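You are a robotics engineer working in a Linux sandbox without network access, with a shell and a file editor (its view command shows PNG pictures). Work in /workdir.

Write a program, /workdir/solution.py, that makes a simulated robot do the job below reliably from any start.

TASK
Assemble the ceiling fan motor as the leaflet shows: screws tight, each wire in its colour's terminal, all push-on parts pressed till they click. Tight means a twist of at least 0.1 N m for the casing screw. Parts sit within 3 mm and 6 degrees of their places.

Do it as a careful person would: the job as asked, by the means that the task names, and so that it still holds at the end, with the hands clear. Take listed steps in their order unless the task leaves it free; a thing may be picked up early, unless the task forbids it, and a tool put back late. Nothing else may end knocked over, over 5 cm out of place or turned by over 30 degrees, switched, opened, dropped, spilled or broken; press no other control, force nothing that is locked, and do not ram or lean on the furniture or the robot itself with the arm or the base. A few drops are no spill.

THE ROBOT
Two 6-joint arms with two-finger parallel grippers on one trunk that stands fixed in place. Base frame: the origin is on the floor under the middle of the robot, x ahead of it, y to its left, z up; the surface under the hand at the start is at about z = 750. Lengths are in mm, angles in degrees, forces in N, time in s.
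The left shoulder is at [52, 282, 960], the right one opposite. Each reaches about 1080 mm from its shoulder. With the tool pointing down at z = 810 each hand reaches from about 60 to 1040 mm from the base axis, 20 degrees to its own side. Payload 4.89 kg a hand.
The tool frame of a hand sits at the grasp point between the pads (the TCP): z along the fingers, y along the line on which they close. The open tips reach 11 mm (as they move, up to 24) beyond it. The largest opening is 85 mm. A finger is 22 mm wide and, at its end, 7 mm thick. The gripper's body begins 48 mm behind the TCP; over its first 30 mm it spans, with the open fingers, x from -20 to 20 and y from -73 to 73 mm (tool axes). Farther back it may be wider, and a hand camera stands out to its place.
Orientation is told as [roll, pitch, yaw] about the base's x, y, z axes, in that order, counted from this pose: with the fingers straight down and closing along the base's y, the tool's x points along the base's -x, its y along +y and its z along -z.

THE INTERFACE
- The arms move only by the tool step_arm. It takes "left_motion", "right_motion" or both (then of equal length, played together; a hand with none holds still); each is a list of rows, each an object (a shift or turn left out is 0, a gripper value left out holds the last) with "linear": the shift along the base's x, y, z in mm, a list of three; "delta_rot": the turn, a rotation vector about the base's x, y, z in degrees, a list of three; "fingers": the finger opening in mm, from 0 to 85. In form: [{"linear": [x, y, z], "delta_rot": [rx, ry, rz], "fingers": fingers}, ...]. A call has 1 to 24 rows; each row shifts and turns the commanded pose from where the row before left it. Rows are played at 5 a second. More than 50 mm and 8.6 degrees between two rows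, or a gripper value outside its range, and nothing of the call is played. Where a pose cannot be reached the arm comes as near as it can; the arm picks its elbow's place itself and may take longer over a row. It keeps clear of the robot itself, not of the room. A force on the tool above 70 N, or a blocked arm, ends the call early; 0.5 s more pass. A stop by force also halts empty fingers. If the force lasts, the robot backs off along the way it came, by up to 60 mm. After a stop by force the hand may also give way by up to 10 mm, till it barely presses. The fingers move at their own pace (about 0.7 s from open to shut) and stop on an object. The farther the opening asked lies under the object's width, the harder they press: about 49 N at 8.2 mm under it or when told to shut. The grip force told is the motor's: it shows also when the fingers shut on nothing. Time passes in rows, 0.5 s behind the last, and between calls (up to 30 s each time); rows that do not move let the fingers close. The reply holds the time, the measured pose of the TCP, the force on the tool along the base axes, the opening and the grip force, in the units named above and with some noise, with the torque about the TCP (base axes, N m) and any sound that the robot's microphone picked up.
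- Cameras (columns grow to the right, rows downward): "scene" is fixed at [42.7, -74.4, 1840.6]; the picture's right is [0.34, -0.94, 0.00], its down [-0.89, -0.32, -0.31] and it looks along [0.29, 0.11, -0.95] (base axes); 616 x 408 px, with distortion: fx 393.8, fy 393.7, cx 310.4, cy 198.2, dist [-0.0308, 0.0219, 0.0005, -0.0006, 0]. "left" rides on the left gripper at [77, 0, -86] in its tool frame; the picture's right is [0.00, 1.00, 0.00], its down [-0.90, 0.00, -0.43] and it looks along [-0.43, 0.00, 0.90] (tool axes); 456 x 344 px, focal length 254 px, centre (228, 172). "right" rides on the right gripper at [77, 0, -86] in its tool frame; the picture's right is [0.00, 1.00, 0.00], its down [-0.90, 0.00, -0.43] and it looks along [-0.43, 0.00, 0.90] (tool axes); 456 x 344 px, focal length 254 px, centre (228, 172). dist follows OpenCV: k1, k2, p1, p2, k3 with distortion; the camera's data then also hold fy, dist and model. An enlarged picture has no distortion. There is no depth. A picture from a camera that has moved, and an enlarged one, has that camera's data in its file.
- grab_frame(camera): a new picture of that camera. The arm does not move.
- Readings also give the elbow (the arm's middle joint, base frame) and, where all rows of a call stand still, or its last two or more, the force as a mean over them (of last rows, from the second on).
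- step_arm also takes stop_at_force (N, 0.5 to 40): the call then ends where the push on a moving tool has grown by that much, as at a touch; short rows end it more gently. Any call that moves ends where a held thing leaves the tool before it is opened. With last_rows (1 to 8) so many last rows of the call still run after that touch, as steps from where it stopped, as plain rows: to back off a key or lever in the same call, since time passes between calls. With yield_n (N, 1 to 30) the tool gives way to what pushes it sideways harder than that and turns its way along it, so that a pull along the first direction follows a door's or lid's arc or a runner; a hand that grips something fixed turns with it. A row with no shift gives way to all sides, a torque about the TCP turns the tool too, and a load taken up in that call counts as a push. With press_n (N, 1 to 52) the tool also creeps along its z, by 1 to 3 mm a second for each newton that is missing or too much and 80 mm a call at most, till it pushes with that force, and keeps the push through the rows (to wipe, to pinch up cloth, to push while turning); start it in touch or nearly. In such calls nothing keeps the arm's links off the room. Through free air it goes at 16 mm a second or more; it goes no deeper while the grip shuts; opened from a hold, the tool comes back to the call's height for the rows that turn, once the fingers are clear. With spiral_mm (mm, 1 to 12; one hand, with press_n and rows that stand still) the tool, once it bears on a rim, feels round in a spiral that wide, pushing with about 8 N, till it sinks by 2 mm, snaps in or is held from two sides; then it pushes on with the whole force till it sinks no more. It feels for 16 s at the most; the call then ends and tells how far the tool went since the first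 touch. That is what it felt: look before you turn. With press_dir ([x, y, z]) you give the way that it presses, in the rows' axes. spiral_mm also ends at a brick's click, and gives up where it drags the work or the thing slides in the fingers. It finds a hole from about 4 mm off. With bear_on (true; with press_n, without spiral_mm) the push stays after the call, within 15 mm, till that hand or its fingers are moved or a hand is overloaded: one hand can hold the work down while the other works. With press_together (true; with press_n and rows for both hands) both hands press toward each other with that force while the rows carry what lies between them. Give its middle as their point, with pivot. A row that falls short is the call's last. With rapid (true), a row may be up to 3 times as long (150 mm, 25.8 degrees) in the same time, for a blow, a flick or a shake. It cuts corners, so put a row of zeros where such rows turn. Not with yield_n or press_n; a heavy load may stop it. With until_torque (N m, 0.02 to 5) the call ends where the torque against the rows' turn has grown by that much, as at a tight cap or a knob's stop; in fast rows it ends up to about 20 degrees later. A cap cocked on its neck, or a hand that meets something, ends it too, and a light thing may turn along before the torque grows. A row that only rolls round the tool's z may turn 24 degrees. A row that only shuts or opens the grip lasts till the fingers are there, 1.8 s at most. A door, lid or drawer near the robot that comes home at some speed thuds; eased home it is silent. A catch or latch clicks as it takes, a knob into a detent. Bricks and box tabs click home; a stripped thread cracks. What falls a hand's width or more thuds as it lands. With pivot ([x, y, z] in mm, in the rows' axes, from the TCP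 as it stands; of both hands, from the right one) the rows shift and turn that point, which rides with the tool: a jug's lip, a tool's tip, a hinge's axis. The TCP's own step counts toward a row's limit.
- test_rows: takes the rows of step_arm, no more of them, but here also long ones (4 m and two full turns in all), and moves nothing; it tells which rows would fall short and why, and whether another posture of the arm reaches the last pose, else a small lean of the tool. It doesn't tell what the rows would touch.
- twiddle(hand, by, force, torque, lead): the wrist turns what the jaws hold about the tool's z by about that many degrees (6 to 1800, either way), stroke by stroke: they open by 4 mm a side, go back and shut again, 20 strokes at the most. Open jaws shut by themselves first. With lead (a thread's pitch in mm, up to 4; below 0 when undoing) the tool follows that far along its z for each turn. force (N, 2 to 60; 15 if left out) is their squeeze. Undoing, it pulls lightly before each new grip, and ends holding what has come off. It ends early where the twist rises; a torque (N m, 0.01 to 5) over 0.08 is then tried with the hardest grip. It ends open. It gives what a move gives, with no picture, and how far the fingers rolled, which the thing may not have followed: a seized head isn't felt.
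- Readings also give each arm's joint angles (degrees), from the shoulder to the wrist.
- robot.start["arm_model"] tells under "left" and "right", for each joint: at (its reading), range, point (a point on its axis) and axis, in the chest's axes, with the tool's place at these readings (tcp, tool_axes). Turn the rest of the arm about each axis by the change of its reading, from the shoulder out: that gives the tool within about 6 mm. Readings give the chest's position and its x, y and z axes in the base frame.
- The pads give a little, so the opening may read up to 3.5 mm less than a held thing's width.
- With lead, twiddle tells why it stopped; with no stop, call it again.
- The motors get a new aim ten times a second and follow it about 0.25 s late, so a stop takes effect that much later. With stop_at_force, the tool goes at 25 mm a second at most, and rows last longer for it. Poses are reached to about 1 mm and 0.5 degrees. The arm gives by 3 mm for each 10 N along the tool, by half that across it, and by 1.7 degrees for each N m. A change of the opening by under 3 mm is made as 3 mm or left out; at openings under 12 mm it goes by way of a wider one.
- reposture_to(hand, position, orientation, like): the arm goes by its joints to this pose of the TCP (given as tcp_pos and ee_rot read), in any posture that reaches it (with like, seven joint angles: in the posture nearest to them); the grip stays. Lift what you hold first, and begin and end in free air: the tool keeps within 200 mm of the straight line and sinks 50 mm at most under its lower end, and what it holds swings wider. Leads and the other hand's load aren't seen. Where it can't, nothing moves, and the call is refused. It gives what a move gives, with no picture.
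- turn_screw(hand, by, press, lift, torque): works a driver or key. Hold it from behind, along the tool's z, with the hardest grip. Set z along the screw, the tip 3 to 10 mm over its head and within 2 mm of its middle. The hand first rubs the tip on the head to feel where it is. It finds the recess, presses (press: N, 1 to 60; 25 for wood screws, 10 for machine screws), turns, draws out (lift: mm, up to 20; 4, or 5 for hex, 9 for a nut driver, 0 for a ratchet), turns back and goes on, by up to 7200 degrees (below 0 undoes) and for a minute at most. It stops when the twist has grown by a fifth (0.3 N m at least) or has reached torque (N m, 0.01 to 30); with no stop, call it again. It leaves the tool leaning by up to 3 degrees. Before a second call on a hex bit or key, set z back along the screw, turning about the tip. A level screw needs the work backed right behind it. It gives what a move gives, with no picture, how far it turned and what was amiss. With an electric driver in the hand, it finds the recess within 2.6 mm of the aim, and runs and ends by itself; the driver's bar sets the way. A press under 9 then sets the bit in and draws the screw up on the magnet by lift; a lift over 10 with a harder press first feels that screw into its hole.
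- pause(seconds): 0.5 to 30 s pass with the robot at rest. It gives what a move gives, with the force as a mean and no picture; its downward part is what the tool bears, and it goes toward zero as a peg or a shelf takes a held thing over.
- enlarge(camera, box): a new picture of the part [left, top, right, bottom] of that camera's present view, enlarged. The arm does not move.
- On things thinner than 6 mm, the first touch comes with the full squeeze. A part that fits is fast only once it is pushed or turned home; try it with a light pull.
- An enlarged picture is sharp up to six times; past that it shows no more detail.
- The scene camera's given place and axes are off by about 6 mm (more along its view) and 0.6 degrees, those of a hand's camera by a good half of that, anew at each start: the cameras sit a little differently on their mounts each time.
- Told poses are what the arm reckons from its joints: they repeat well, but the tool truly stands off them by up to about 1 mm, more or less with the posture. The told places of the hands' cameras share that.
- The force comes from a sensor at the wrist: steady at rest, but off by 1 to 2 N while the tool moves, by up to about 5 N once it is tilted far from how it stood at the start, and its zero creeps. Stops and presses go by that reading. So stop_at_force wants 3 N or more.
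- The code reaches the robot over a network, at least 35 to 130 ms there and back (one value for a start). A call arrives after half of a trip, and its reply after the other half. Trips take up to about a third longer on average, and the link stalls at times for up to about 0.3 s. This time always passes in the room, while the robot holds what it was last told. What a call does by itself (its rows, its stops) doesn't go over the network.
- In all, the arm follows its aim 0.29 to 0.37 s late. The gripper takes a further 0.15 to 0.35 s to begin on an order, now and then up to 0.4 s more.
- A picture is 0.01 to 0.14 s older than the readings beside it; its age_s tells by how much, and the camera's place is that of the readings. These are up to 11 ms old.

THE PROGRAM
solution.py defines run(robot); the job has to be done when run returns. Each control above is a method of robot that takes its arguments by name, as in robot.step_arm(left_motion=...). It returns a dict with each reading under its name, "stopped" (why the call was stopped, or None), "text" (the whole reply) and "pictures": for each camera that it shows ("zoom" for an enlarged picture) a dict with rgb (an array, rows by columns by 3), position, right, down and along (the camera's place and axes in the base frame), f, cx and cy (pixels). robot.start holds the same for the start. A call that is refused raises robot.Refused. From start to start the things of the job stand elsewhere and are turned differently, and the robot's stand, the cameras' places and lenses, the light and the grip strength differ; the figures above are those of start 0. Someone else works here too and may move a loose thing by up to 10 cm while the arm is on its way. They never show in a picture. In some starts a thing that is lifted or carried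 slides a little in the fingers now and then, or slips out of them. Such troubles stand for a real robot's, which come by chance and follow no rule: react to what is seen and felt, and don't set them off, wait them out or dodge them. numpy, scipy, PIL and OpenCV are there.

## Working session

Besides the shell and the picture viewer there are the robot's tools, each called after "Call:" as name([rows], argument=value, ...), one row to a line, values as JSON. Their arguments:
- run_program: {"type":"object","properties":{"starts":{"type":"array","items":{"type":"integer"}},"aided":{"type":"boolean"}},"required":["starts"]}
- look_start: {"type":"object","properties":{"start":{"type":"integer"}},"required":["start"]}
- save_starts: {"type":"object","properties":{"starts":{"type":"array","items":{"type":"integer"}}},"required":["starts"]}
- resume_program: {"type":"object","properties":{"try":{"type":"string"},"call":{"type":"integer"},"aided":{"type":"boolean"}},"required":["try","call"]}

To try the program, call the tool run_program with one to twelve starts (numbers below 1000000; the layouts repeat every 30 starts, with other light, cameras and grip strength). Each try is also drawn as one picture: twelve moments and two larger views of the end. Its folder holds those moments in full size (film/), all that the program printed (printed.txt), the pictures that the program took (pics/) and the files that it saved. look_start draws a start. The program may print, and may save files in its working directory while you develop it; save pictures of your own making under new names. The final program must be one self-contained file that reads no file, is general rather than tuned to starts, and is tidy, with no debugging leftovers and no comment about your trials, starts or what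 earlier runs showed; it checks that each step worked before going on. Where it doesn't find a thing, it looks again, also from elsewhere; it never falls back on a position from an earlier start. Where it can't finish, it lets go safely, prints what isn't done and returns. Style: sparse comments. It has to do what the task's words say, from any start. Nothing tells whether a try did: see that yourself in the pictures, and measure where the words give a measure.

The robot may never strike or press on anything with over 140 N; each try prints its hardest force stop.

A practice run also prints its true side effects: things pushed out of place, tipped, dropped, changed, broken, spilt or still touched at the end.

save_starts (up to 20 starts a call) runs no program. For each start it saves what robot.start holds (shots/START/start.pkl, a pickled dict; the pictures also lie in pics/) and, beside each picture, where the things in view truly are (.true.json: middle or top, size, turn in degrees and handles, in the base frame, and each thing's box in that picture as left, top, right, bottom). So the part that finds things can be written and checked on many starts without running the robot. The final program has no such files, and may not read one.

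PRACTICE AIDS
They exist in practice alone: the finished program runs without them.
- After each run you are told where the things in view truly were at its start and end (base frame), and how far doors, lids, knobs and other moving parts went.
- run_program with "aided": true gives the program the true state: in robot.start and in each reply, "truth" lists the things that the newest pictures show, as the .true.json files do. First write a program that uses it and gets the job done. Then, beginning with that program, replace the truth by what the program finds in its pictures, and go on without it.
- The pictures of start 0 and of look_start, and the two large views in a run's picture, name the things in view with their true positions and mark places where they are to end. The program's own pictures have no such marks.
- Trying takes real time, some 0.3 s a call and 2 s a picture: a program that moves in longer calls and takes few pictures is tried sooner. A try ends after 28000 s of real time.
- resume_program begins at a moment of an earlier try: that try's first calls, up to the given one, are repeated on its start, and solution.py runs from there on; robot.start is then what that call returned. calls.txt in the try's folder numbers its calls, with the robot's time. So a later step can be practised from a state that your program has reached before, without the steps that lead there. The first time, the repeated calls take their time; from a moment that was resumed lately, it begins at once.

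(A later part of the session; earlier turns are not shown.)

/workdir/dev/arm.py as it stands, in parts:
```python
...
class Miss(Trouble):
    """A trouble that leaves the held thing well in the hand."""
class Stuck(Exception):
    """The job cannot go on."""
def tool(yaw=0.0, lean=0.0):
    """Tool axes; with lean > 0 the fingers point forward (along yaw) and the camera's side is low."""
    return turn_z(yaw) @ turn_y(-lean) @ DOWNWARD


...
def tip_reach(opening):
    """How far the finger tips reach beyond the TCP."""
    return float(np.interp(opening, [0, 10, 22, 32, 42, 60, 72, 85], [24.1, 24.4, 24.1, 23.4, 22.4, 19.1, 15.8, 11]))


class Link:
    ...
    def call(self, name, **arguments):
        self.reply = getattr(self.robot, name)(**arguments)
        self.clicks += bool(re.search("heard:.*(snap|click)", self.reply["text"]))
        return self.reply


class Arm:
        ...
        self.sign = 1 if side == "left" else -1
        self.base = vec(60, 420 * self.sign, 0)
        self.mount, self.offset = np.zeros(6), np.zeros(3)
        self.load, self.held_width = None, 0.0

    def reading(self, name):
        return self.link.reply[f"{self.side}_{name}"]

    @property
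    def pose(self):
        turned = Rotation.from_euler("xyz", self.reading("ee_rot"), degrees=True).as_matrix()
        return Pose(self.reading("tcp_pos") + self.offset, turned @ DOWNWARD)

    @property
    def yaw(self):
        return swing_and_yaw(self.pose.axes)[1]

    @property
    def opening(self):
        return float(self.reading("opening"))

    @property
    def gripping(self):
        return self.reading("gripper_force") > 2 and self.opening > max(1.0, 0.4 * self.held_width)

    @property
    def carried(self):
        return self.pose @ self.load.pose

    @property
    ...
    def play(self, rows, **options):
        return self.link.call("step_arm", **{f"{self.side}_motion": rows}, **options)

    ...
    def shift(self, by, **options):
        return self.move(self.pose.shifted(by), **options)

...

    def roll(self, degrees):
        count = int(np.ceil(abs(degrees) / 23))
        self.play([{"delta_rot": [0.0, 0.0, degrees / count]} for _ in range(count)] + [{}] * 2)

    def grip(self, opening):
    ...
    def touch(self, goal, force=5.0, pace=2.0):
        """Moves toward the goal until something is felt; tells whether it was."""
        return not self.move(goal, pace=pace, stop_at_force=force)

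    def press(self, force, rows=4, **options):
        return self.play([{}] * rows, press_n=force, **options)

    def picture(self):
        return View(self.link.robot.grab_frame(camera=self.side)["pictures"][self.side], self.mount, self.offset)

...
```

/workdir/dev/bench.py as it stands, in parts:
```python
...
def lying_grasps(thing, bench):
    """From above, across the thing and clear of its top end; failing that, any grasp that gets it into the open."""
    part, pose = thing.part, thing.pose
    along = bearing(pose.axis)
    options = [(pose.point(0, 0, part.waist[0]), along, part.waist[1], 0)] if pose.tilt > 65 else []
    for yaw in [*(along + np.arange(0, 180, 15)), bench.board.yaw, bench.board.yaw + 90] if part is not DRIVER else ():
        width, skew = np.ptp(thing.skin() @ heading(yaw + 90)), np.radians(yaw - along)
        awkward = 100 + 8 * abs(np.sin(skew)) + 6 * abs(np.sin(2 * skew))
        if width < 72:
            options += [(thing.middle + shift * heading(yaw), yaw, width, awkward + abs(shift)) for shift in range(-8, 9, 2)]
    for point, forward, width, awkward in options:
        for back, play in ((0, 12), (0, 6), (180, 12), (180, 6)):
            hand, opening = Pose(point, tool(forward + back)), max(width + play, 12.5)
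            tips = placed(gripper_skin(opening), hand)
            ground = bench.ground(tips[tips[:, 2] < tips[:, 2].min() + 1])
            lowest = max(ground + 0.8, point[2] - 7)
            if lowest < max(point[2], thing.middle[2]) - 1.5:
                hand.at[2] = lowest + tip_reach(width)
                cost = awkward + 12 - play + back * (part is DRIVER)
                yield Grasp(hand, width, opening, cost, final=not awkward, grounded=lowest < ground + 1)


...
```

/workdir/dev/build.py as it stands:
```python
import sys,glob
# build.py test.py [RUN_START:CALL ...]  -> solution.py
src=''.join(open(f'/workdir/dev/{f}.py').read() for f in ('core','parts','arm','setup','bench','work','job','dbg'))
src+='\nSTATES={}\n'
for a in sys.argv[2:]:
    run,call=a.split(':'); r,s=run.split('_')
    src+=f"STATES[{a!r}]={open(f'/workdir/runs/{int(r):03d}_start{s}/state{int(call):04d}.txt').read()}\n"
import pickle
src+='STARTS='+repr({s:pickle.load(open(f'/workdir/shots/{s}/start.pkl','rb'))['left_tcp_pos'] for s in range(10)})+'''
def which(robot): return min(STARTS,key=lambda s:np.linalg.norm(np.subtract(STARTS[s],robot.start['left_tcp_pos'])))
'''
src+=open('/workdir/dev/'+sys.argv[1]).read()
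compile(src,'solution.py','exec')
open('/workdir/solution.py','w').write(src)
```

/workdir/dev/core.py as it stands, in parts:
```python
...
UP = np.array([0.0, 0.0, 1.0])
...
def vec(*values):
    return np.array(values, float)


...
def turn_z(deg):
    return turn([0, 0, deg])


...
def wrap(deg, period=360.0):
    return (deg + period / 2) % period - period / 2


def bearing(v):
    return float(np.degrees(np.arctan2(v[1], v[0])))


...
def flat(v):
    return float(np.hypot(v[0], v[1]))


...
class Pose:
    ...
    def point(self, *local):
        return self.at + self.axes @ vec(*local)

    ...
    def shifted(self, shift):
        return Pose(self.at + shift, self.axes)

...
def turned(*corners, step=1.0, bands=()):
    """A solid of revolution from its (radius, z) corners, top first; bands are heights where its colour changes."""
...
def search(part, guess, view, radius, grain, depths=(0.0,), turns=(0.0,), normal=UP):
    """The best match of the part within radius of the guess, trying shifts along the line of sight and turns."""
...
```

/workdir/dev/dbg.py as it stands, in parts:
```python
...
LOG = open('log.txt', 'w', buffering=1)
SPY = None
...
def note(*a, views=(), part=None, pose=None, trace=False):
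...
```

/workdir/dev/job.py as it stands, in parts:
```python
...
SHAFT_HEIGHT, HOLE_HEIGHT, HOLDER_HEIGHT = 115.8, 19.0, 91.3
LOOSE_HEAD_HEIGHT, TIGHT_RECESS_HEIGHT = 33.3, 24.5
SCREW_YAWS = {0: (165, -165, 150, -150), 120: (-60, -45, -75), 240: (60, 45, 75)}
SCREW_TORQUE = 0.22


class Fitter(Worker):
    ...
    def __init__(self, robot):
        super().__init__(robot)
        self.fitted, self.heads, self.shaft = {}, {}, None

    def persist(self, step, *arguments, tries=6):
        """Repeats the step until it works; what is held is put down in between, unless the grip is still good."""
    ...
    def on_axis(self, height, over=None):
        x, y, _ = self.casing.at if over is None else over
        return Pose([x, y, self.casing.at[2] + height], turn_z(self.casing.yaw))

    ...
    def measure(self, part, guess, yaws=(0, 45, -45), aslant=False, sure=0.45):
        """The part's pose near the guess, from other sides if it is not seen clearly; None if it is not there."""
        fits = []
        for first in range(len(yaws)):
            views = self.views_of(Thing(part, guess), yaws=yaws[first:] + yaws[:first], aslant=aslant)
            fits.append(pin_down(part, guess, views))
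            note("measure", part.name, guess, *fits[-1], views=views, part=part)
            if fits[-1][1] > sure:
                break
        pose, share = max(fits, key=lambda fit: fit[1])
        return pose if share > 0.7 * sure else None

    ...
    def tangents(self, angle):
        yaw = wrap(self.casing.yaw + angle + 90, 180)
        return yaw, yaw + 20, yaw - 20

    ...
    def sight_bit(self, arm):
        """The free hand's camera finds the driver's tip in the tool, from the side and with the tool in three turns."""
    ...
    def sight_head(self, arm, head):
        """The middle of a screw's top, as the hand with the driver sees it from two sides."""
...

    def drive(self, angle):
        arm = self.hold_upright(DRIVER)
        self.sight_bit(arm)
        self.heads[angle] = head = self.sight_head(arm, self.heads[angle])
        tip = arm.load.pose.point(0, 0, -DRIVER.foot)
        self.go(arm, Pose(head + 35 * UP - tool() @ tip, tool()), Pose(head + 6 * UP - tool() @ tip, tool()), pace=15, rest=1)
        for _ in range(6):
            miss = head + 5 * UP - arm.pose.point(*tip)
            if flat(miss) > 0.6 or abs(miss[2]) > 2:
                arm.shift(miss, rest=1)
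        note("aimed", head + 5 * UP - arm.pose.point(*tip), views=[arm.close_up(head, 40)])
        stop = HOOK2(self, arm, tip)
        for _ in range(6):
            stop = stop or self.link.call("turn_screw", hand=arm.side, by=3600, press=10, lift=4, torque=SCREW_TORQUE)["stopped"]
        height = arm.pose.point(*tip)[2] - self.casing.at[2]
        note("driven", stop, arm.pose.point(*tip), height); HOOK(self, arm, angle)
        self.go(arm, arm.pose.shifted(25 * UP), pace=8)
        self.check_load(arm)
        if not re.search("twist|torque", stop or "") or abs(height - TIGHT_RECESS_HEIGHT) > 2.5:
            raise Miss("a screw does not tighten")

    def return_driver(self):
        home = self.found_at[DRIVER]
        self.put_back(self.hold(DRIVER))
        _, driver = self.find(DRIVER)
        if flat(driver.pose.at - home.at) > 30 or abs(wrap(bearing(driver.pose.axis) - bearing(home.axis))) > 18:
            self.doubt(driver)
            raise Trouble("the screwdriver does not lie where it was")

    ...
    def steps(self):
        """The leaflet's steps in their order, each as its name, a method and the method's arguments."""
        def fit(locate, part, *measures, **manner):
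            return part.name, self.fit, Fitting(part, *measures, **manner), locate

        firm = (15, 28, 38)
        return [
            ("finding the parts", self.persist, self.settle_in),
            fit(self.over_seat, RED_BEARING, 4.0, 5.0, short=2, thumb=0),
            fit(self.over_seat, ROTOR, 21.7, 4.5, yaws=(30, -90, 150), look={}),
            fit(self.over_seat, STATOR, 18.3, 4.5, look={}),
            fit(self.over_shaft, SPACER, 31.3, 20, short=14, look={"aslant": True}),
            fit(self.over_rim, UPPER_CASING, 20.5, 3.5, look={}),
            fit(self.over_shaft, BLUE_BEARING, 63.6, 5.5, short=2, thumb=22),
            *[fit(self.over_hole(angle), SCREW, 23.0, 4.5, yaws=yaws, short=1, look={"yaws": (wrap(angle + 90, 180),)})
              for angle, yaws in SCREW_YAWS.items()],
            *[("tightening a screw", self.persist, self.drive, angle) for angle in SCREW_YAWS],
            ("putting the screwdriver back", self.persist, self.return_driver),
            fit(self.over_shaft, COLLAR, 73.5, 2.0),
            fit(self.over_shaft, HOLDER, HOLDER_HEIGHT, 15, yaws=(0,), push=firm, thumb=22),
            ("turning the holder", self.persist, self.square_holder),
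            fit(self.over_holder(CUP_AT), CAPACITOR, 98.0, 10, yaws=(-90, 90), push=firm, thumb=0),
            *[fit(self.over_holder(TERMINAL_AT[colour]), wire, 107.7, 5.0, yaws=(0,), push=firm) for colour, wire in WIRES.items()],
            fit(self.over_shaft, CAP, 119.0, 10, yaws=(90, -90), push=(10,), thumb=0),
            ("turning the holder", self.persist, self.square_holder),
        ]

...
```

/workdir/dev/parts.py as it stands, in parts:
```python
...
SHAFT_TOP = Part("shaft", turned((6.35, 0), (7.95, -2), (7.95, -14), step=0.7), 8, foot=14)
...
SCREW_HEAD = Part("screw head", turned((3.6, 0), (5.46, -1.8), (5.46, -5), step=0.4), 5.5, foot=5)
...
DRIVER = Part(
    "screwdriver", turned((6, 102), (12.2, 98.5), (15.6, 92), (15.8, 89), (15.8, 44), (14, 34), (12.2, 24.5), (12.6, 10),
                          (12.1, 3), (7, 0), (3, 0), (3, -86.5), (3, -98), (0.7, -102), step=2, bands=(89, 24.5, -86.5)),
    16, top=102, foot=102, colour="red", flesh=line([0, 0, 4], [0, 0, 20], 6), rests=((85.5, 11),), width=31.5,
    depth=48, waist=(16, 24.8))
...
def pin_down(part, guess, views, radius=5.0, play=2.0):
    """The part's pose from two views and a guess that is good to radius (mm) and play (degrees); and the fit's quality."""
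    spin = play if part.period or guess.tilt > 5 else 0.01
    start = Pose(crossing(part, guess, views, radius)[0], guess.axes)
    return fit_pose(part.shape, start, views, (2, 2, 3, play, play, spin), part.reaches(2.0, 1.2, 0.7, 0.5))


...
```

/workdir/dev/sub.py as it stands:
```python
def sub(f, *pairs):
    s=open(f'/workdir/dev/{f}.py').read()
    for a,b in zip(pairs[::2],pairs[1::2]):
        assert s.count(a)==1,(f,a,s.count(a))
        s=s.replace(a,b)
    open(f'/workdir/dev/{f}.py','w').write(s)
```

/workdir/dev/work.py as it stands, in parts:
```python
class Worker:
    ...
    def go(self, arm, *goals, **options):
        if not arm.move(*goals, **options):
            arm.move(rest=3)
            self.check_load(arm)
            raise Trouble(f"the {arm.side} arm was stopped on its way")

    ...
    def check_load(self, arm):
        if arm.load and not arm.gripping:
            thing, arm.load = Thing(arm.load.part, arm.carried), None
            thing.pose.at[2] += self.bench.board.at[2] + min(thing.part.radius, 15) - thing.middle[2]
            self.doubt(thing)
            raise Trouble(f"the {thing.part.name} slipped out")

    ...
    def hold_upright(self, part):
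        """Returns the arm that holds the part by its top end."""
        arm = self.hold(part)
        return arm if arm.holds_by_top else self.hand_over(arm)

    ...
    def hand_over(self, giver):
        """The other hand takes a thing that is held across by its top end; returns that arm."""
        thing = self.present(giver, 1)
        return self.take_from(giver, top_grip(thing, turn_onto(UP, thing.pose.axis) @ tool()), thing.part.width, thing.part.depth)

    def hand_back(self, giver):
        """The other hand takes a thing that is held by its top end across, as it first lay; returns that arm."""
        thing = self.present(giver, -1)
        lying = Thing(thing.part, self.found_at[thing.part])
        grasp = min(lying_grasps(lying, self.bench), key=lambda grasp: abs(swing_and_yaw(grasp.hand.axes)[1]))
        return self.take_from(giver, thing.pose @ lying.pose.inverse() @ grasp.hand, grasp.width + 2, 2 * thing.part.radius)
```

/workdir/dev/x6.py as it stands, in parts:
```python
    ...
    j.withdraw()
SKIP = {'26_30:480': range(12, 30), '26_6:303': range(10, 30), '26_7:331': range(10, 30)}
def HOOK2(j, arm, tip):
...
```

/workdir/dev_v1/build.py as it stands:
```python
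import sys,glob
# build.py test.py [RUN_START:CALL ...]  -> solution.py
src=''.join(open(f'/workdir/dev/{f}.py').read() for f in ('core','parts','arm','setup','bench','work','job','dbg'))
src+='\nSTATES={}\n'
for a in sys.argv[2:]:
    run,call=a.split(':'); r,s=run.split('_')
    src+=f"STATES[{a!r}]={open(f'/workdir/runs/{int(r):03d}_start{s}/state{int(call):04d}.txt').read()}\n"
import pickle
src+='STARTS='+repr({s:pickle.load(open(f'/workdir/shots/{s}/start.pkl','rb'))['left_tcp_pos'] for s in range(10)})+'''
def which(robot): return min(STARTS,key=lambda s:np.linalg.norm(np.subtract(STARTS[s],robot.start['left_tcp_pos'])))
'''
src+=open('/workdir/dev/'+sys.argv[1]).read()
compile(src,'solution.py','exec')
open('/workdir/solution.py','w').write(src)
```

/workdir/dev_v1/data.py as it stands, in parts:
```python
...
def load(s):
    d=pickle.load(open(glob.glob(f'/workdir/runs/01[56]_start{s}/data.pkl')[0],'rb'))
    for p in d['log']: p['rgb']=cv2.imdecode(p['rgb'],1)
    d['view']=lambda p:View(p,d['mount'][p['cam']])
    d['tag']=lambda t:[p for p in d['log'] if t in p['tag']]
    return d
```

```bash
cd /workdir && grep -h -A1 "in hand screwdriver <[-0-9.]*,[-0-9.]*,[789]" runs/026_start*/log.txt | grep -E "in hand|wider" | cut -c1-130 | head -12; cat > /tmp/e.py <<'E'
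exec(open('/workdir/dev/sub.py').read())
s=open('/workdir/dev/job.py').read()
a=s.index('    def drive(self'); b=s.index('    def return_driver')
s=s[:a]+'''    def aim_at(self, arm, head):
        tip = arm.load.pose.point(0, 0, -DRIVER.foot)
        self.go(arm, *[Pose(head + over * UP - tool() @ tip, tool()) for over in (35, 6)], pace=15, rest=1)
        for _ in range(6):
            miss = head + 5 * UP - arm.pose.point(*tip)
            if flat(miss) > 0.6 or abs(miss[2]) > 2:
                arm.shift(miss, rest=1)

    def run_screw(self, arm, angle, degrees):
        """Turns the screw at speed, stroke by stroke, and leaves the bit in its recess."""
        goal = self.turned[angle] + degrees
        for _ in range(6):
            reply = self.link.call("turn_screw", hand=arm.side, by=goal - self.turned[angle], press=10, lift=4,
                                   torque=SCREW_TORQUE)
            self.turned[angle] += sum(map(float, re.findall(r"turned: ([\\d.]+)", reply["text"])))
            self.check_load(arm)
            if reply["stopped"] and not re.search("twist|torque", reply["stopped"]):
                raise Miss(reply["stopped"])
            if reply["stopped"] or self.turned[angle] > goal - 20:
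                return

    def seat_screw(self, arm, angle):
        """The head meets its seat all at once, and at speed the driver would drag the motor round; so this goes slowly."""
        tip = arm.load.pose.point(0, 0, -DRIVER.foot)
        for _ in range(4):
            arm.press(10)
            for _ in range(int((arm.wrist + 160) / 24)):
                start = arm.wrist
                stopped = arm.roll(-24, tip, pace=1.2, press_n=10, until_torque=SCREW_TORQUE)["stopped"]
                self.turned[angle] += start - arm.wrist
                self.check_load(arm)
                note("slow", self.turned[angle], arm.twist, arm.pose.point(*tip), stopped)
                if arm.twist > SCREW_TORQUE:
                    return
            self.draw_bit(arm, 7)
            arm.roll(160 - arm.wrist, tip)
            self.run_screw(arm, angle, 5)
        raise Miss("a screw does not tighten")

    def draw_bit(self, arm, lift):
        """The bit binds in the recess while it is twisted."""
        goal = arm.pose.at[2] + lift
        for _ in range(10):
            if abs(arm.twist) > 0.06:
                arm.roll(np.clip(3 * arm.twist, -2, 2) + 0.6 * np.sign(arm.twist))
                note("unwind", arm.twist)
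            elif arm.bearing_down > 4:
                arm.press(2)
            elif arm.pose.at[2] > goal - 2 or not arm.touch(arm.pose.shifted((goal - arm.pose.at[2]) * UP), 8):
                return
            else:
                arm.roll(2)
        raise Miss("the bit sticks in a screw")

    def tighten(self, angle):
        arm = self.hold_upright(DRIVER)
        self.sight_bit(arm)
        if arm.load.pose.point(0, 0, DRIVER.top)[2] > tip_reach(DRIVER.width) - DRIVER.depth + 9:
            arm = self.hand_over(self.hand_back(arm))
            self.sight_bit(arm)
        self.heads[angle] = self.sight_head(arm, self.heads[angle])
        self.aim_at(arm, self.heads[angle])
        try:
            self.run_screw(arm, angle, max(5, FREE_TURNS - self.turned[angle]))
            self.seat_screw(arm, angle); HOOK(self, arm, angle)
        finally:
            self.draw_bit(arm, 25)
            arm.roll(-arm.wrist)

    def check_screws(self):
        """Sees that the heads are down, and from them how the motor stands now."""
        for angle, head in self.heads.items():
            for _ in range(3):
                pose = self.measure(SCREW_HEAD, self.on_axis(TIGHT_HEAD_HEIGHT, head), self.tangents(angle))
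                if pose and pose.at[2] < self.casing.at[2] + TIGHT_HEAD_HEIGHT + 3.5:
                    self.heads[angle] = pose.at
                    break
                self.persist(self.tighten, angle)
                self.persist(self.return_driver)
            else:
                raise Stuck("a screw's head does not come down")
        self.shaft = np.mean(list(self.heads.values()), 0)
        twist = np.mean([wrap(bearing(head - self.shaft) - angle - self.casing.yaw) for angle, head in self.heads.items()])
        self.casing = Pose(self.on_axis(0, self.shaft).at, turn_z(self.casing.yaw + twist))
        note("casing now", self.casing)

'''+s[b:]
open('/workdir/dev/job.py','w').write(s)
sub('job','LOOSE_HEAD_HEIGHT, TIGHT_RECESS_HEIGHT = 33.3, 24.5','LOOSE_HEAD_HEIGHT, TIGHT_HEAD_HEIGHT = 33.3, 27.2',
'SCREW_TORQUE = 0.22','SCREW_TORQUE = 0.22\nFREE_TURNS = 1930.0  # degrees that a screw surely turns before its head seats',
'self.fitted, self.heads, self.shaft = {}, {}, None','self.fitted, self.heads, self.shaft = {}, {}, None\n        self.turned = dict.fromkeys(SCREW_YAWS, 0.0)',
'self.persist, self.drive, angle','self.persist, self.tighten, angle',
'''self.persist, self.return_driver),
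''','''self.persist, self.return_driver),
            ("checking the screws", self.persist, self.check_screws),
''',
'fits.append(pin_down(part, guess, views))','fits.append(pin_down(part, guess, views, 12 if part in (SHAFT_TOP, SCREW_HEAD) else 5))')
sub('arm','''    def roll(self, degrees):
        count = int(np.ceil(abs(degrees) / 23))
        self.play([{"delta_rot": [0.0, 0.0, degrees / count]} for _ in range(count)] + [{}] * 2)
''','''    def roll(self, degrees, about=(0, 0, 0), pace=23.0, **options):
        """Turns the tool round its own z, through the point about (tool axes), counter-clockwise seen from above."""
        count = max(1, int(np.ceil(abs(degrees) / pace)))
        rows = [{"delta_rot": (-degrees / count * self.pose.axis).tolist()} for _ in range(count)]
        if np.any(about):
            options["pivot"] = (self.pose.axes @ vec(*about[:2], 0)).tolist()
        return self.play(rows + [{}] * 2, **options)
''','''    @property
    def gripping(self):''','''    @property
    def wrist(self):
        return float(self.reading("joint angles")[-1])

    @property
    def twist(self):
        return float(self.reading("ft_torque")[2])

    @property
    def bearing_down(self):
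        return float(self.reading("force")[2])

    @property
    def gripping(self):''')
sub('bench','grounded=lowest < ground + 1)','grounded=lowest < ground + 1 and opening < 22)')
s=open('/workdir/dev/x6.py').read()
s=s[:s.index('SKIP = {')]+'''SKIP = {'26_30:480': range(16, 30)}
def HOOK(j, arm, angle):
    if angle != 120: return
    tip = arm.load.pose.point(0, 0, -DRIVER.foot)
    def yaws(): arm.picture(); LOG.write(str([(t['centre'], t['yaw']) for t in SPY.truth if 'screw' in t['name'] or 'upper' in t['name']]) + '\\n')
    yaws()
    for i in range(14):
        arm.roll(1.5, tip, press_n=10); note('back', arm.wrist, arm.twist)
        if arm.twist < -0.9: break
    yaws()
    j.seat_screw(arm, angle); yaws()
'''
s=s.replace("    try:\n        for i,","    if not hasattr(j, 'turned'): j.turned = dict.fromkeys(SCREW_YAWS, 0.0)\n    try:\n        for i,")
open('/workdir/dev/x6.py','w').write(s)
E
python3 /tmp/e.py; python3 -c "
import pickle;s=pickle.load(open('shots/0/start.pkl','rb'));print([k for k in s if 'left' in k])"; python3 dev/build.py x6.py 26_30:480
```

```text
#621 t1460 in hand screwdriver <0.7,0.3,87.2 t179.5 b-159 y134.3> <1.4,-1.5,87.9 t179.1 b148 y28.2> 0.69
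#531 t1293 in hand screwdriver <0.4,0.1,77.8 t179.7 b-161 y127.9> <1.4,-0.9,78.9 t179.2 b154 y37.4> 0.69
#544 t1180 in hand screwdriver <-0.3,0.1,76.5 t179.8 b-19 y50.8> <-0.5,0.3,78.0 t179.0 b-10 y68.4> 0.69
#640 t1430 in hand screwdriver <0.5,-0.0,76.9 t179.6 b179 y86.5> <0.5,-0.3,76.9 t179.8 b-165 y119.8> 0.72
#563 t1382 in hand screwdriver <0.3,0.1,75.7 t179.8 b-169 y109.2> <0.5,-0.2,76.7 t179.8 b-16 y54.7> 0.74
['left_tcp_pos', 'left_ee_rot', 'left_force', 'left_ft_torque', 'left_opening', 'left_gripper_force', 'left_joint angles', 'left_elbow']
```

```bash
cd /workdir && wc -l dev/*.py solution.py && cat dev/job.py
```

```text
   184 dev/arm.py
   190 dev/bench.py
    14 dev/build.py
   379 dev/core.py
    47 dev/d17.py
     9 dev/data.py
    82 dev/dbg.py
    15 dev/e1.py
    33 dev/e2.py
    53 dev/e3.py
    12 dev/e4.py
    77 dev/e5.py
     8 dev/e6.py
    36 dev/e7.py
    80 dev/geo.py
    19 dev/insp.py
   424 dev/job.py
    35 dev/lib0.py
    10 dev/mv.py
   216 dev/parts.py
    48 dev/setup.py
     6 dev/sub.py
    26 dev/t1.py
    10 dev/t10.py
    21 dev/t11.py
    11 dev/t12.py
    31 dev/t2.py
     9 dev/t3.py
    20 dev/t4.py
    18 dev/t5.py
    19 dev/t6.py
    23 dev/t7.py
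    23 dev/t8.py
    18 dev/t9.py
    30 dev/util.py
    10 dev/vv.py
   344 dev/work.py
    45 dev/x1.py
    53 dev/x2.py
    40 dev/x3.py
    30 dev/x4.py
    24 dev/x5.py
    27 dev/x6.py
    12 dev/x7.py
  1899 solution.py
  4720 total


@dataclass
class Fitting:
    """How a part goes in. Heights are those of its origin."""

    part: Part
    height: float  # of its place over the bearing seat
    snug: float  # if it bears higher than this over its place, it stands on a rim
    yaws: tuple = (0, 30, -30, 60, -60, 90, -90)  # of the tool, the best first
    short: float = 0.0  # how far over its place it is let go
    push: tuple = ()  # the forces tried in the grip until it clicks
    thumb: float = None  # the opening with which the finger tips press it home, if they do
    look: dict = None  # how it is viewed in its place, if it does not click


SHAFT_HEIGHT, HOLE_HEIGHT, HOLDER_HEIGHT = 115.8, 19.0, 91.3
LOOSE_HEAD_HEIGHT, TIGHT_HEAD_HEIGHT = 33.3, 27.2
SCREW_YAWS = {0: (165, -165, 150, -150), 120: (-60, -45, -75), 240: (60, 45, 75)}
SCREW_TORQUE = 0.22
FREE_TURNS = 1930.0  # degrees that a screw surely turns before its head seats


class Fitter(Worker):
    """Puts the motor together."""

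    def __init__(self, robot):
        super().__init__(robot)
        self.fitted, self.heads, self.shaft = {}, {}, None
        self.turned = dict.fromkeys(SCREW_YAWS, 0.0)

    def persist(self, step, *arguments, tries=6):
        """Repeats the step until it works; what is held is put down in between, unless the grip is still good."""
        held_on, put_down = 0, False
        for left in reversed(range(tries)):
            try:
                if put_down:
                    self.empty_hands()
                return step(*arguments)
            except (Trouble, self.link.robot.Refused, ValueError, cv2.error) as trouble:
                note("TROUBLE", repr(trouble), trace=not isinstance(trouble, Trouble))
                if not left:
                    raise Stuck(str(trouble)) from None
                held_on = held_on + 1 if isinstance(trouble, Miss) else 0
                put_down = held_on % 3 == 0

    def empty_hands(self):
        for arm in self.arms:
            self.check_load(arm)
            if arm.load:
                (self.put_back if arm.load.part is DRIVER else self.lay_down)(arm)

    def on_axis(self, height, over=None):
        x, y, _ = self.casing.at if over is None else over
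        return Pose([x, y, self.casing.at[2] + height], turn_z(self.casing.yaw))

    def views_of(self, thing, **options):
        lower = min(self.arms, key=lambda arm: arm.pose.at[2])
        arm, views = self.two_views(thing.middle, 2.1 * thing.part.extent + 28, lower, **options)
        if not arm:
            raise Miss(f"no hand gets a view of the {thing.part.name}")
        return views

    def measure(self, part, guess, yaws=(0, 45, -45), aslant=False, sure=0.45):
        """The part's pose near the guess, from other sides if it is not seen clearly; None if it is not there."""
        fits = []
        for first in range(len(yaws)):
            views = self.views_of(Thing(part, guess), yaws=yaws[first:] + yaws[:first], aslant=aslant)
            fits.append(pin_down(part, guess, views, 12 if part in (SHAFT_TOP, SCREW_HEAD) else 5))
            note("measure", part.name, guess, *fits[-1], views=views, part=part)
            if fits[-1][1] > sure:
                break
        pose, share = max(fits, key=lambda fit: fit[1])
        return pose if share > 0.7 * sure else None

    def locate(self, part, guess, **options):
        pose = self.measure(part, guess, **options)
        if pose is None or abs(pose.at[2] - guess.at[2]) > 3.5:
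            raise Miss(f"the {part.name} is not where it should be")
        return pose

    def over_seat(self, height):
        part, level = (RED_BEARING, 4) if RED_BEARING in self.fitted else (SEAT, 0)
        return self.on_axis(height, self.locate(part, self.on_axis(level)).at)

    def over_shaft(self, height):
        self.shaft = self.locate(SHAFT_TOP, self.on_axis(SHAFT_HEIGHT, self.shaft)).at
        return self.on_axis(height, self.shaft)

    def over_rim(self, height):
        rim_pose = self.locate(CASING_RIM, self.on_axis(0))
        self.casing = Pose([*rim_pose.at[:2], self.casing.at[2]], turn_z(rim_pose.yaw))
        return self.over_shaft(height)

    def over_hole(self, angle):
        def place(height):
            guess = self.on_axis(HOLE_HEIGHT, self.casing.at + BOLT_CIRCLE * heading(self.casing.yaw + angle))
            hole = self.locate(SCREW_HOLE, guess, yaws=self.tangents(angle)).at
            self.heads[angle] = self.on_axis(LOOSE_HEAD_HEIGHT, hole).at
            return self.on_axis(height, hole)

        return place

    def tangents(self, angle):
        yaw = wrap(self.casing.yaw + angle + 90, 180)
        return yaw, yaw + 20, yaw - 20

    def over_holder(self, at):
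        return lambda height: self.on_axis(height, self.find_holder().point(*at))

    def find_holder(self):
        """The holder turns freely with the shaft, so it is looked for in all its turns."""
        holder = self.fitted[HOLDER]
        for yaws in ((0, 30, -30), (90, 60, -60), (-90, -60, 60)):
            views = self.views_of(holder, yaws=yaws)
            found, _ = search(HOLDER, holder.pose, views[0], 2, 0.7, turns=np.arange(-180, 180, 2.0))
            pose, share = fit_pose(HOLDER.shape, found, views, (1, 1, 0.3, 0.05, 0.05, 2), HOLDER.reaches(1.2, 0.7, 0.5))
            note("measure", "holder", pose, share, views=views, part=HOLDER)
            if share > 0.33:
                holder.pose = Pose(self.on_axis(HOLDER_HEIGHT, pose.at).at, turn_z(pose.yaw))
                return holder.pose
        raise Miss("the terminal holder is not seen clearly")

    @staticmethod
    def hand_for(arm, place, yaw):
        """The tool pose, turned about that far, that brings the held thing to the place."""
        held, period = arm.load.pose, arm.load.part.period
        if period:
            yaw += wrap(place.yaw - Pose(held.at, tool(yaw) @ held.axes).yaw, period)
        axes = turn_onto(tool(yaw) @ held.axis, place.axis) @ tool(yaw)
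        return Pose(place.at - axes @ held.at, axes)

    def hover(self, arm, place, yaws):
        """Brings the held thing over its place, in line with it; returns the tool pose that has it there."""
        self.park(self.other(arm))
        if arm.load.part is ROTOR:  # it is held by one wall, and the fingers must pass between the screw bosses
            yaws = np.sign(arm.load.pose.at[1]) * np.array(yaws)
        yaw = next((yaw for yaw in place.yaw + np.array(yaws) if self.can_do(arm, self.hand_for(arm, place, yaw))), None)
        if yaw is None:
            raise Trouble(f"the {arm.side} arm cannot bring the {arm.load.part.name} to its place")
        self.travel(arm, self.hand_for(arm, place, yaw), margin=8, rest=1)
        self.look_in_hand(arm)
        hand = self.hand_for(arm, place, yaw)
        over = hand.shifted(max(arm.carried.at[2] - place.at[2], arm.pose.at[2] - hand.at[2]) * UP)
        arm.settle(over)
        return hand

    def insert(self, arm, fitting, place):
        """Guides the held thing down to its place, feeling for the way if it stands on a rim."""
        def height():
            return arm.carried.at[2] - place.at[2]

        hand = self.hover(arm, place, fitting.yaws)
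        end = fitting.short - 1 if fitting.short else -3
        felt = arm.touch(hand.shifted(end * UP), 8)
        note("insert", felt, height(), hand.at)
        for _ in range(2):
            self.check_load(arm)
            before = height()
            if before > fitting.snug:
                arm.press(12, 3, spiral_mm=4)
                arm.press(2)
                if before - 1.5 > height() > max(end, 0) + 2:
                    arm.touch(arm.pose.shifted((end - height()) * UP), 8)
                note("spiral", height())
                if height() > before - 1.5:
                    break
        self.check_load(arm)
        if height() > fitting.snug:
            self.go(arm, arm.pose.shifted(15 * UP), pace=6)
            raise Miss(f"the {fitting.part.name} does not go in")

    def push(self, arm, forces):
        clicks = self.link.clicks
        for force in forces:
            if self.link.clicks == clicks:
                arm.press(force)
        arm.press(2)

    def put(self, fitting, locate):
        """Fetches the part and lets it go in its place; returns the arm, the thing, and whether it is known to be home."""
        place = locate(fitting.height)
        arm = self.hold_upright(fitting.part)
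        clicks = self.link.clicks
        self.insert(arm, fitting, place)
        if fitting.push and self.link.clicks == clicks:
            self.push(arm, fitting.push)
        self.check_load(arm)
        height = arm.carried.at[2] - place.at[2]
        note("let go", height, self.link.clicks - clicks)
        thing = self.release(arm)
        thing.pose = place
        return arm, thing, self.link.clicks > clicks or (fitting.thumb is None and height < 2)

    def thumb(self, arm, thing, opening):
        """Presses on the thing with the finger tips; tells whether it clicked or sits as low as its place."""
        hand = Pose(thing.pose.point(0, 0, thing.part.top + tip_reach(opening)), tool(arm.yaw))
        over = hand.shifted(max(18, arm.pose.at[2] - hand.at[2]) * UP)
        self.go(arm, over)
        arm.grip(opening)
        clicks = self.link.clicks
        arm.touch(hand.shifted(-3 * UP))
        before = arm.pose.at[2] - hand.at[2]
        self.push(arm, (15, 28, 40, 50))
        height = arm.pose.at[2] - hand.at[2]
        note("thumb", self.link.clicks - clicks, before, height)
        self.go(arm, over)
        thing.pose = thing.pose.shifted((self.link.clicks == clicks) * max(height, 0) * UP)
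        return self.link.clicks > clicks or height < 0.8

    def sits_well(self, thing, options):
        place, part = thing.pose, thing.part
        pose = self.measure(round_shaft(part) if options.get("aslant") else part, place, **options)
        if pose is None:
            return False
        thing.pose = pose
        high = pose.at[2] - place.at[2] + part.radius * np.sin(np.radians(pose.tilt))
        twist = wrap(pose.yaw - place.yaw, part.period) if part.period else 0
        return flat(pose.at - place.at) < 3.2 and -5 < high < 2.4 and abs(twist) < 1.5

    def take_again(self, arm, thing, hand):
        """Lifts a badly seated thing out as it was put in; if it is gone, it is left to be looked for."""
        self.park(self.other(arm))
        grasp = min(upright_grasps(thing), key=lambda grasp: flat(grasp.hand.at - hand.at) + grasp.opening
                    + np.linalg.norm(rotvec(grasp.hand.axes @ hand.axes.T)))
        try:
            self.pick(arm, thing, grasp)
        except Trouble:
            self.forget(thing)

    def fit(self, fitting, locate):
        for _ in range(3):
            arm, thing, home = self.persist(self.put, fitting, locate)
            hand = arm.pose
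            if fitting.look is not None:
                home = self.persist(self.sits_well, thing, fitting.look)
            elif fitting.thumb is not None and not home:
                home = self.persist(self.thumb, arm, thing, fitting.thumb)
            if home:
                self.fitted[fitting.part] = thing
                return
            note("NOT HOME", thing.pose)
            self.persist(self.take_again, arm, thing, hand)
        raise Stuck(f"the {fitting.part.name} does not sit in its place")

    def sight_bit(self, arm):
        """The free hand's camera finds the driver's tip in the tool, from the side and with the tool in three turns."""
        watcher, views = self.other(arm), []
        tip = self.on_axis(150).point(70, 0, 0)
        self.park(watcher)
        self.travel(arm, Pose(tip - tool() @ arm.load.pose.point(0, 0, -DRIVER.foot), tool()))
        back = Pose(tip + [-30, 330 * watcher.sign, 150], tool())
        side_on = Pose(tip + [0, 170 * watcher.sign, 60], turn([-60 * watcher.sign, 0, 0]) @ tool(90 * watcher.sign))
        self.go(watcher, back, side_on, fingers=85, rest=1)
        for degrees in (0, 110, -220):
            arm.roll(degrees)
            views.append(watcher.close_up(arm.carried.point(0, 0, -DRIVER.foot), 70).rebase(arm.pose))
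        self.go(watcher, back)
        self.park(watcher)
        self.check_load(arm)
        held = arm.load.pose
        seen, score = crossing(BIT, Pose(held.point(0, 0, -DRIVER.foot), held.axes), views, 18)
        note("bit", held.point(0, 0, -DRIVER.foot), seen, score, views=views, part=BIT, pose=Pose(seen, held.axes))
        if score < 0.3:
            raise Miss("the driver's tip is not seen")
        arm.load.pose = Pose(seen - DRIVER.foot * unit(seen), turn_onto(held.axis, -seen) @ held.axes)

    def sight_head(self, arm, head):
        """The middle of a screw's top, as the hand with the driver sees it from two sides."""
        tip, views = arm.load.pose.point(0, 0, -DRIVER.foot), []
        for yaw in sorted((-75, 75), key=lambda yaw: abs(yaw - arm.yaw)):
            self.travel(arm, Pose(head + 35 * UP - tool(yaw) @ tip, tool(yaw)), rest=2)
            views.append(arm.close_up(head, 50))
        pose, share = pin_down(SCREW_HEAD, Pose(head), views, 14, 0.3)
        note("head", head, pose, share, views=views, part=SCREW_HEAD)
        if share < 0.3:
            raise Miss("a screw's head is not seen")
        return pose.at

    def aim_at(self, arm, head):
        tip = arm.load.pose.point(0, 0, -DRIVER.foot)
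        self.go(arm, *[Pose(head + over * UP - tool() @ tip, tool()) for over in (35, 6)], pace=15, rest=1)
        for _ in range(6):
            miss = head + 5 * UP - arm.pose.point(*tip)
            if flat(miss) > 0.6 or abs(miss[2]) > 2:
                arm.shift(miss, rest=1)

    def run_screw(self, arm, angle, degrees):
        """Turns the screw at speed, stroke by stroke, and leaves the bit in its recess."""
        goal = self.turned[angle] + degrees
        for _ in range(6):
            reply = self.link.call("turn_screw", hand=arm.side, by=goal - self.turned[angle], press=10, lift=4,
                                   torque=SCREW_TORQUE)
            self.turned[angle] += sum(map(float, re.findall(r"turned: ([\d.]+)", reply["text"])))
            self.check_load(arm)
            if reply["stopped"] and not re.search("twist|torque", reply["stopped"]):
                raise Miss(reply["stopped"])
            if reply["stopped"] or self.turned[angle] > goal - 20:
                return

    def seat_screw(self, arm, angle):
        """The head meets its seat all at once, and at speed the driver would drag the motor round; so this goes slowly."""
        tip = arm.load.pose.point(0, 0, -DRIVER.foot)
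        for _ in range(4):
            arm.press(10)
            for _ in range(int((arm.wrist + 160) / 24)):
                start = arm.wrist
                stopped = arm.roll(-24, tip, pace=1.2, press_n=10, until_torque=SCREW_TORQUE)["stopped"]
                self.turned[angle] += start - arm.wrist
                self.check_load(arm)
                note("slow", self.turned[angle], arm.twist, arm.pose.point(*tip), stopped)
                if arm.twist > SCREW_TORQUE:
                    return
            self.draw_bit(arm, 7)
            arm.roll(160 - arm.wrist, tip)
            self.run_screw(arm, angle, 5)
        raise Miss("a screw does not tighten")

    def draw_bit(self, arm, lift):
        """The bit binds in the recess while it is twisted."""
        goal = arm.pose.at[2] + lift
        for _ in range(10):
            if abs(arm.twist) > 0.06:
                arm.roll(np.clip(3 * arm.twist, -2, 2) + 0.6 * np.sign(arm.twist))
                note("unwind", arm.twist)
            elif arm.bearing_down > 4:
                arm.press(2)
            elif arm.pose.at[2] > goal - 2 or not arm.touch(arm.pose.shifted((goal - arm.pose.at[2]) * UP), 8):
                return
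            else:
                arm.roll(2)
        raise Miss("the bit sticks in a screw")

    def tighten(self, angle):
        arm = self.hold_upright(DRIVER)
        self.sight_bit(arm)
        if arm.load.pose.point(0, 0, DRIVER.top)[2] > tip_reach(DRIVER.width) - DRIVER.depth + 9:
            arm = self.hand_over(self.hand_back(arm))
            self.sight_bit(arm)
        self.heads[angle] = self.sight_head(arm, self.heads[angle])
        self.aim_at(arm, self.heads[angle])
        try:
            self.run_screw(arm, angle, max(5, FREE_TURNS - self.turned[angle]))
            self.seat_screw(arm, angle); HOOK(self, arm, angle)
        finally:
            self.draw_bit(arm, 25)
            arm.roll(-arm.wrist)

    def check_screws(self):
        """Sees that the heads are down, and from them how the motor stands now."""
        for angle, head in self.heads.items():
            for _ in range(3):
                pose = self.measure(SCREW_HEAD, self.on_axis(TIGHT_HEAD_HEIGHT, head), self.tangents(angle))
                if pose and pose.at[2] < self.casing.at[2] + TIGHT_HEAD_HEIGHT + 3.5:
                    self.heads[angle] = pose.at
                    break
                self.persist(self.tighten, angle)
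                self.persist(self.return_driver)
            else:
                raise Stuck("a screw's head does not come down")
        self.shaft = np.mean(list(self.heads.values()), 0)
        twist = np.mean([wrap(bearing(head - self.shaft) - angle - self.casing.yaw) for angle, head in self.heads.items()])
        self.casing = Pose(self.on_axis(0, self.shaft).at, turn_z(self.casing.yaw + twist))
        note("casing now", self.casing)

    def return_driver(self):
        home = self.found_at[DRIVER]
        self.put_back(self.hold(DRIVER))
        _, driver = self.find(DRIVER)
        if flat(driver.pose.at - home.at) > 30 or abs(wrap(bearing(driver.pose.axis) - bearing(home.axis))) > 18:
            self.doubt(driver)
            raise Trouble("the screwdriver does not lie where it was")

    def square_holder(self):
        """Turns the holder, and with it the shaft, until it stands as the leaflet shows."""
        for _ in range(4):
            twist = wrap(self.casing.yaw - self.find_holder().yaw)
            if abs(twist) < 2:
                return
            holder, arm = self.fitted[HOLDER], min(self.arms, key=lambda arm: arm.pose.at[2])
            grasp = min(upright_grasps(holder), key=lambda grasp: grasp.opening + abs(swing_and_yaw(grasp.hand.axes)[1] + twist / 2))
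            self.grasp(arm, holder, grasp)
            arm.move(Pose(arm.pose.at, turn_z(twist) @ arm.pose.axes), rest=2)
            arm.grip(grasp.opening)
            holder.pose = self.on_axis(HOLDER_HEIGHT, holder.pose.at)
            self.go(arm, arm.pose.shifted(80 * UP), pace=15)
        raise Trouble("the terminal holder does not stay in its turn")

    def steps(self):
        """The leaflet's steps in their order, each as its name, a method and the method's arguments."""
        def fit(locate, part, *measures, **manner):
            return part.name, self.fit, Fitting(part, *measures, **manner), locate

        firm = (15, 28, 38)
        return [
            ("finding the parts", self.persist, self.settle_in),
            fit(self.over_seat, RED_BEARING, 4.0, 5.0, short=2, thumb=0),
            fit(self.over_seat, ROTOR, 21.7, 4.5, yaws=(30, -90, 150), look={}),
            fit(self.over_seat, STATOR, 18.3, 4.5, look={}),
            fit(self.over_shaft, SPACER, 31.3, 20, short=14, look={"aslant": True}),
            fit(self.over_rim, UPPER_CASING, 20.5, 3.5, look={}),
            fit(self.over_shaft, BLUE_BEARING, 63.6, 5.5, short=2, thumb=22),
            *[fit(self.over_hole(angle), SCREW, 23.0, 4.5, yaws=yaws, short=1, look={"yaws": (wrap(angle + 90, 180),)})
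              for angle, yaws in SCREW_YAWS.items()],
            *[("tightening a screw", self.persist, self.tighten, angle) for angle in SCREW_YAWS],
            ("putting the screwdriver back", self.persist, self.return_driver),
            ("checking the screws", self.persist, self.check_screws),
            fit(self.over_shaft, COLLAR, 73.5, 2.0),
            fit(self.over_shaft, HOLDER, HOLDER_HEIGHT, 15, yaws=(0,), push=firm, thumb=22),
            ("turning the holder", self.persist, self.square_holder),
            fit(self.over_holder(CUP_AT), CAPACITOR, 98.0, 10, yaws=(-90, 90), push=firm, thumb=0),
            *[fit(self.over_holder(TERMINAL_AT[colour]), wire, 107.7, 5.0, yaws=(0,), push=firm) for colour, wire in WIRES.items()],
            fit(self.over_shaft, CAP, 119.0, 10, yaws=(90, -90), push=(10,), thumb=0),
            ("turning the holder", self.persist, self.square_holder),
        ]

    def withdraw(self):
        """Leaves the hands empty and clear of the bench."""
        try:
            self.persist(self.empty_hands, tries=3)
        except Stuck as reason:
            print(f"A hand could not put down what it holds: {reason}.")
        for arm in self.arms:
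            arm.move(*self.aloft(arm), Pose([430, 360 * arm.sign, 1440], tool()))
```

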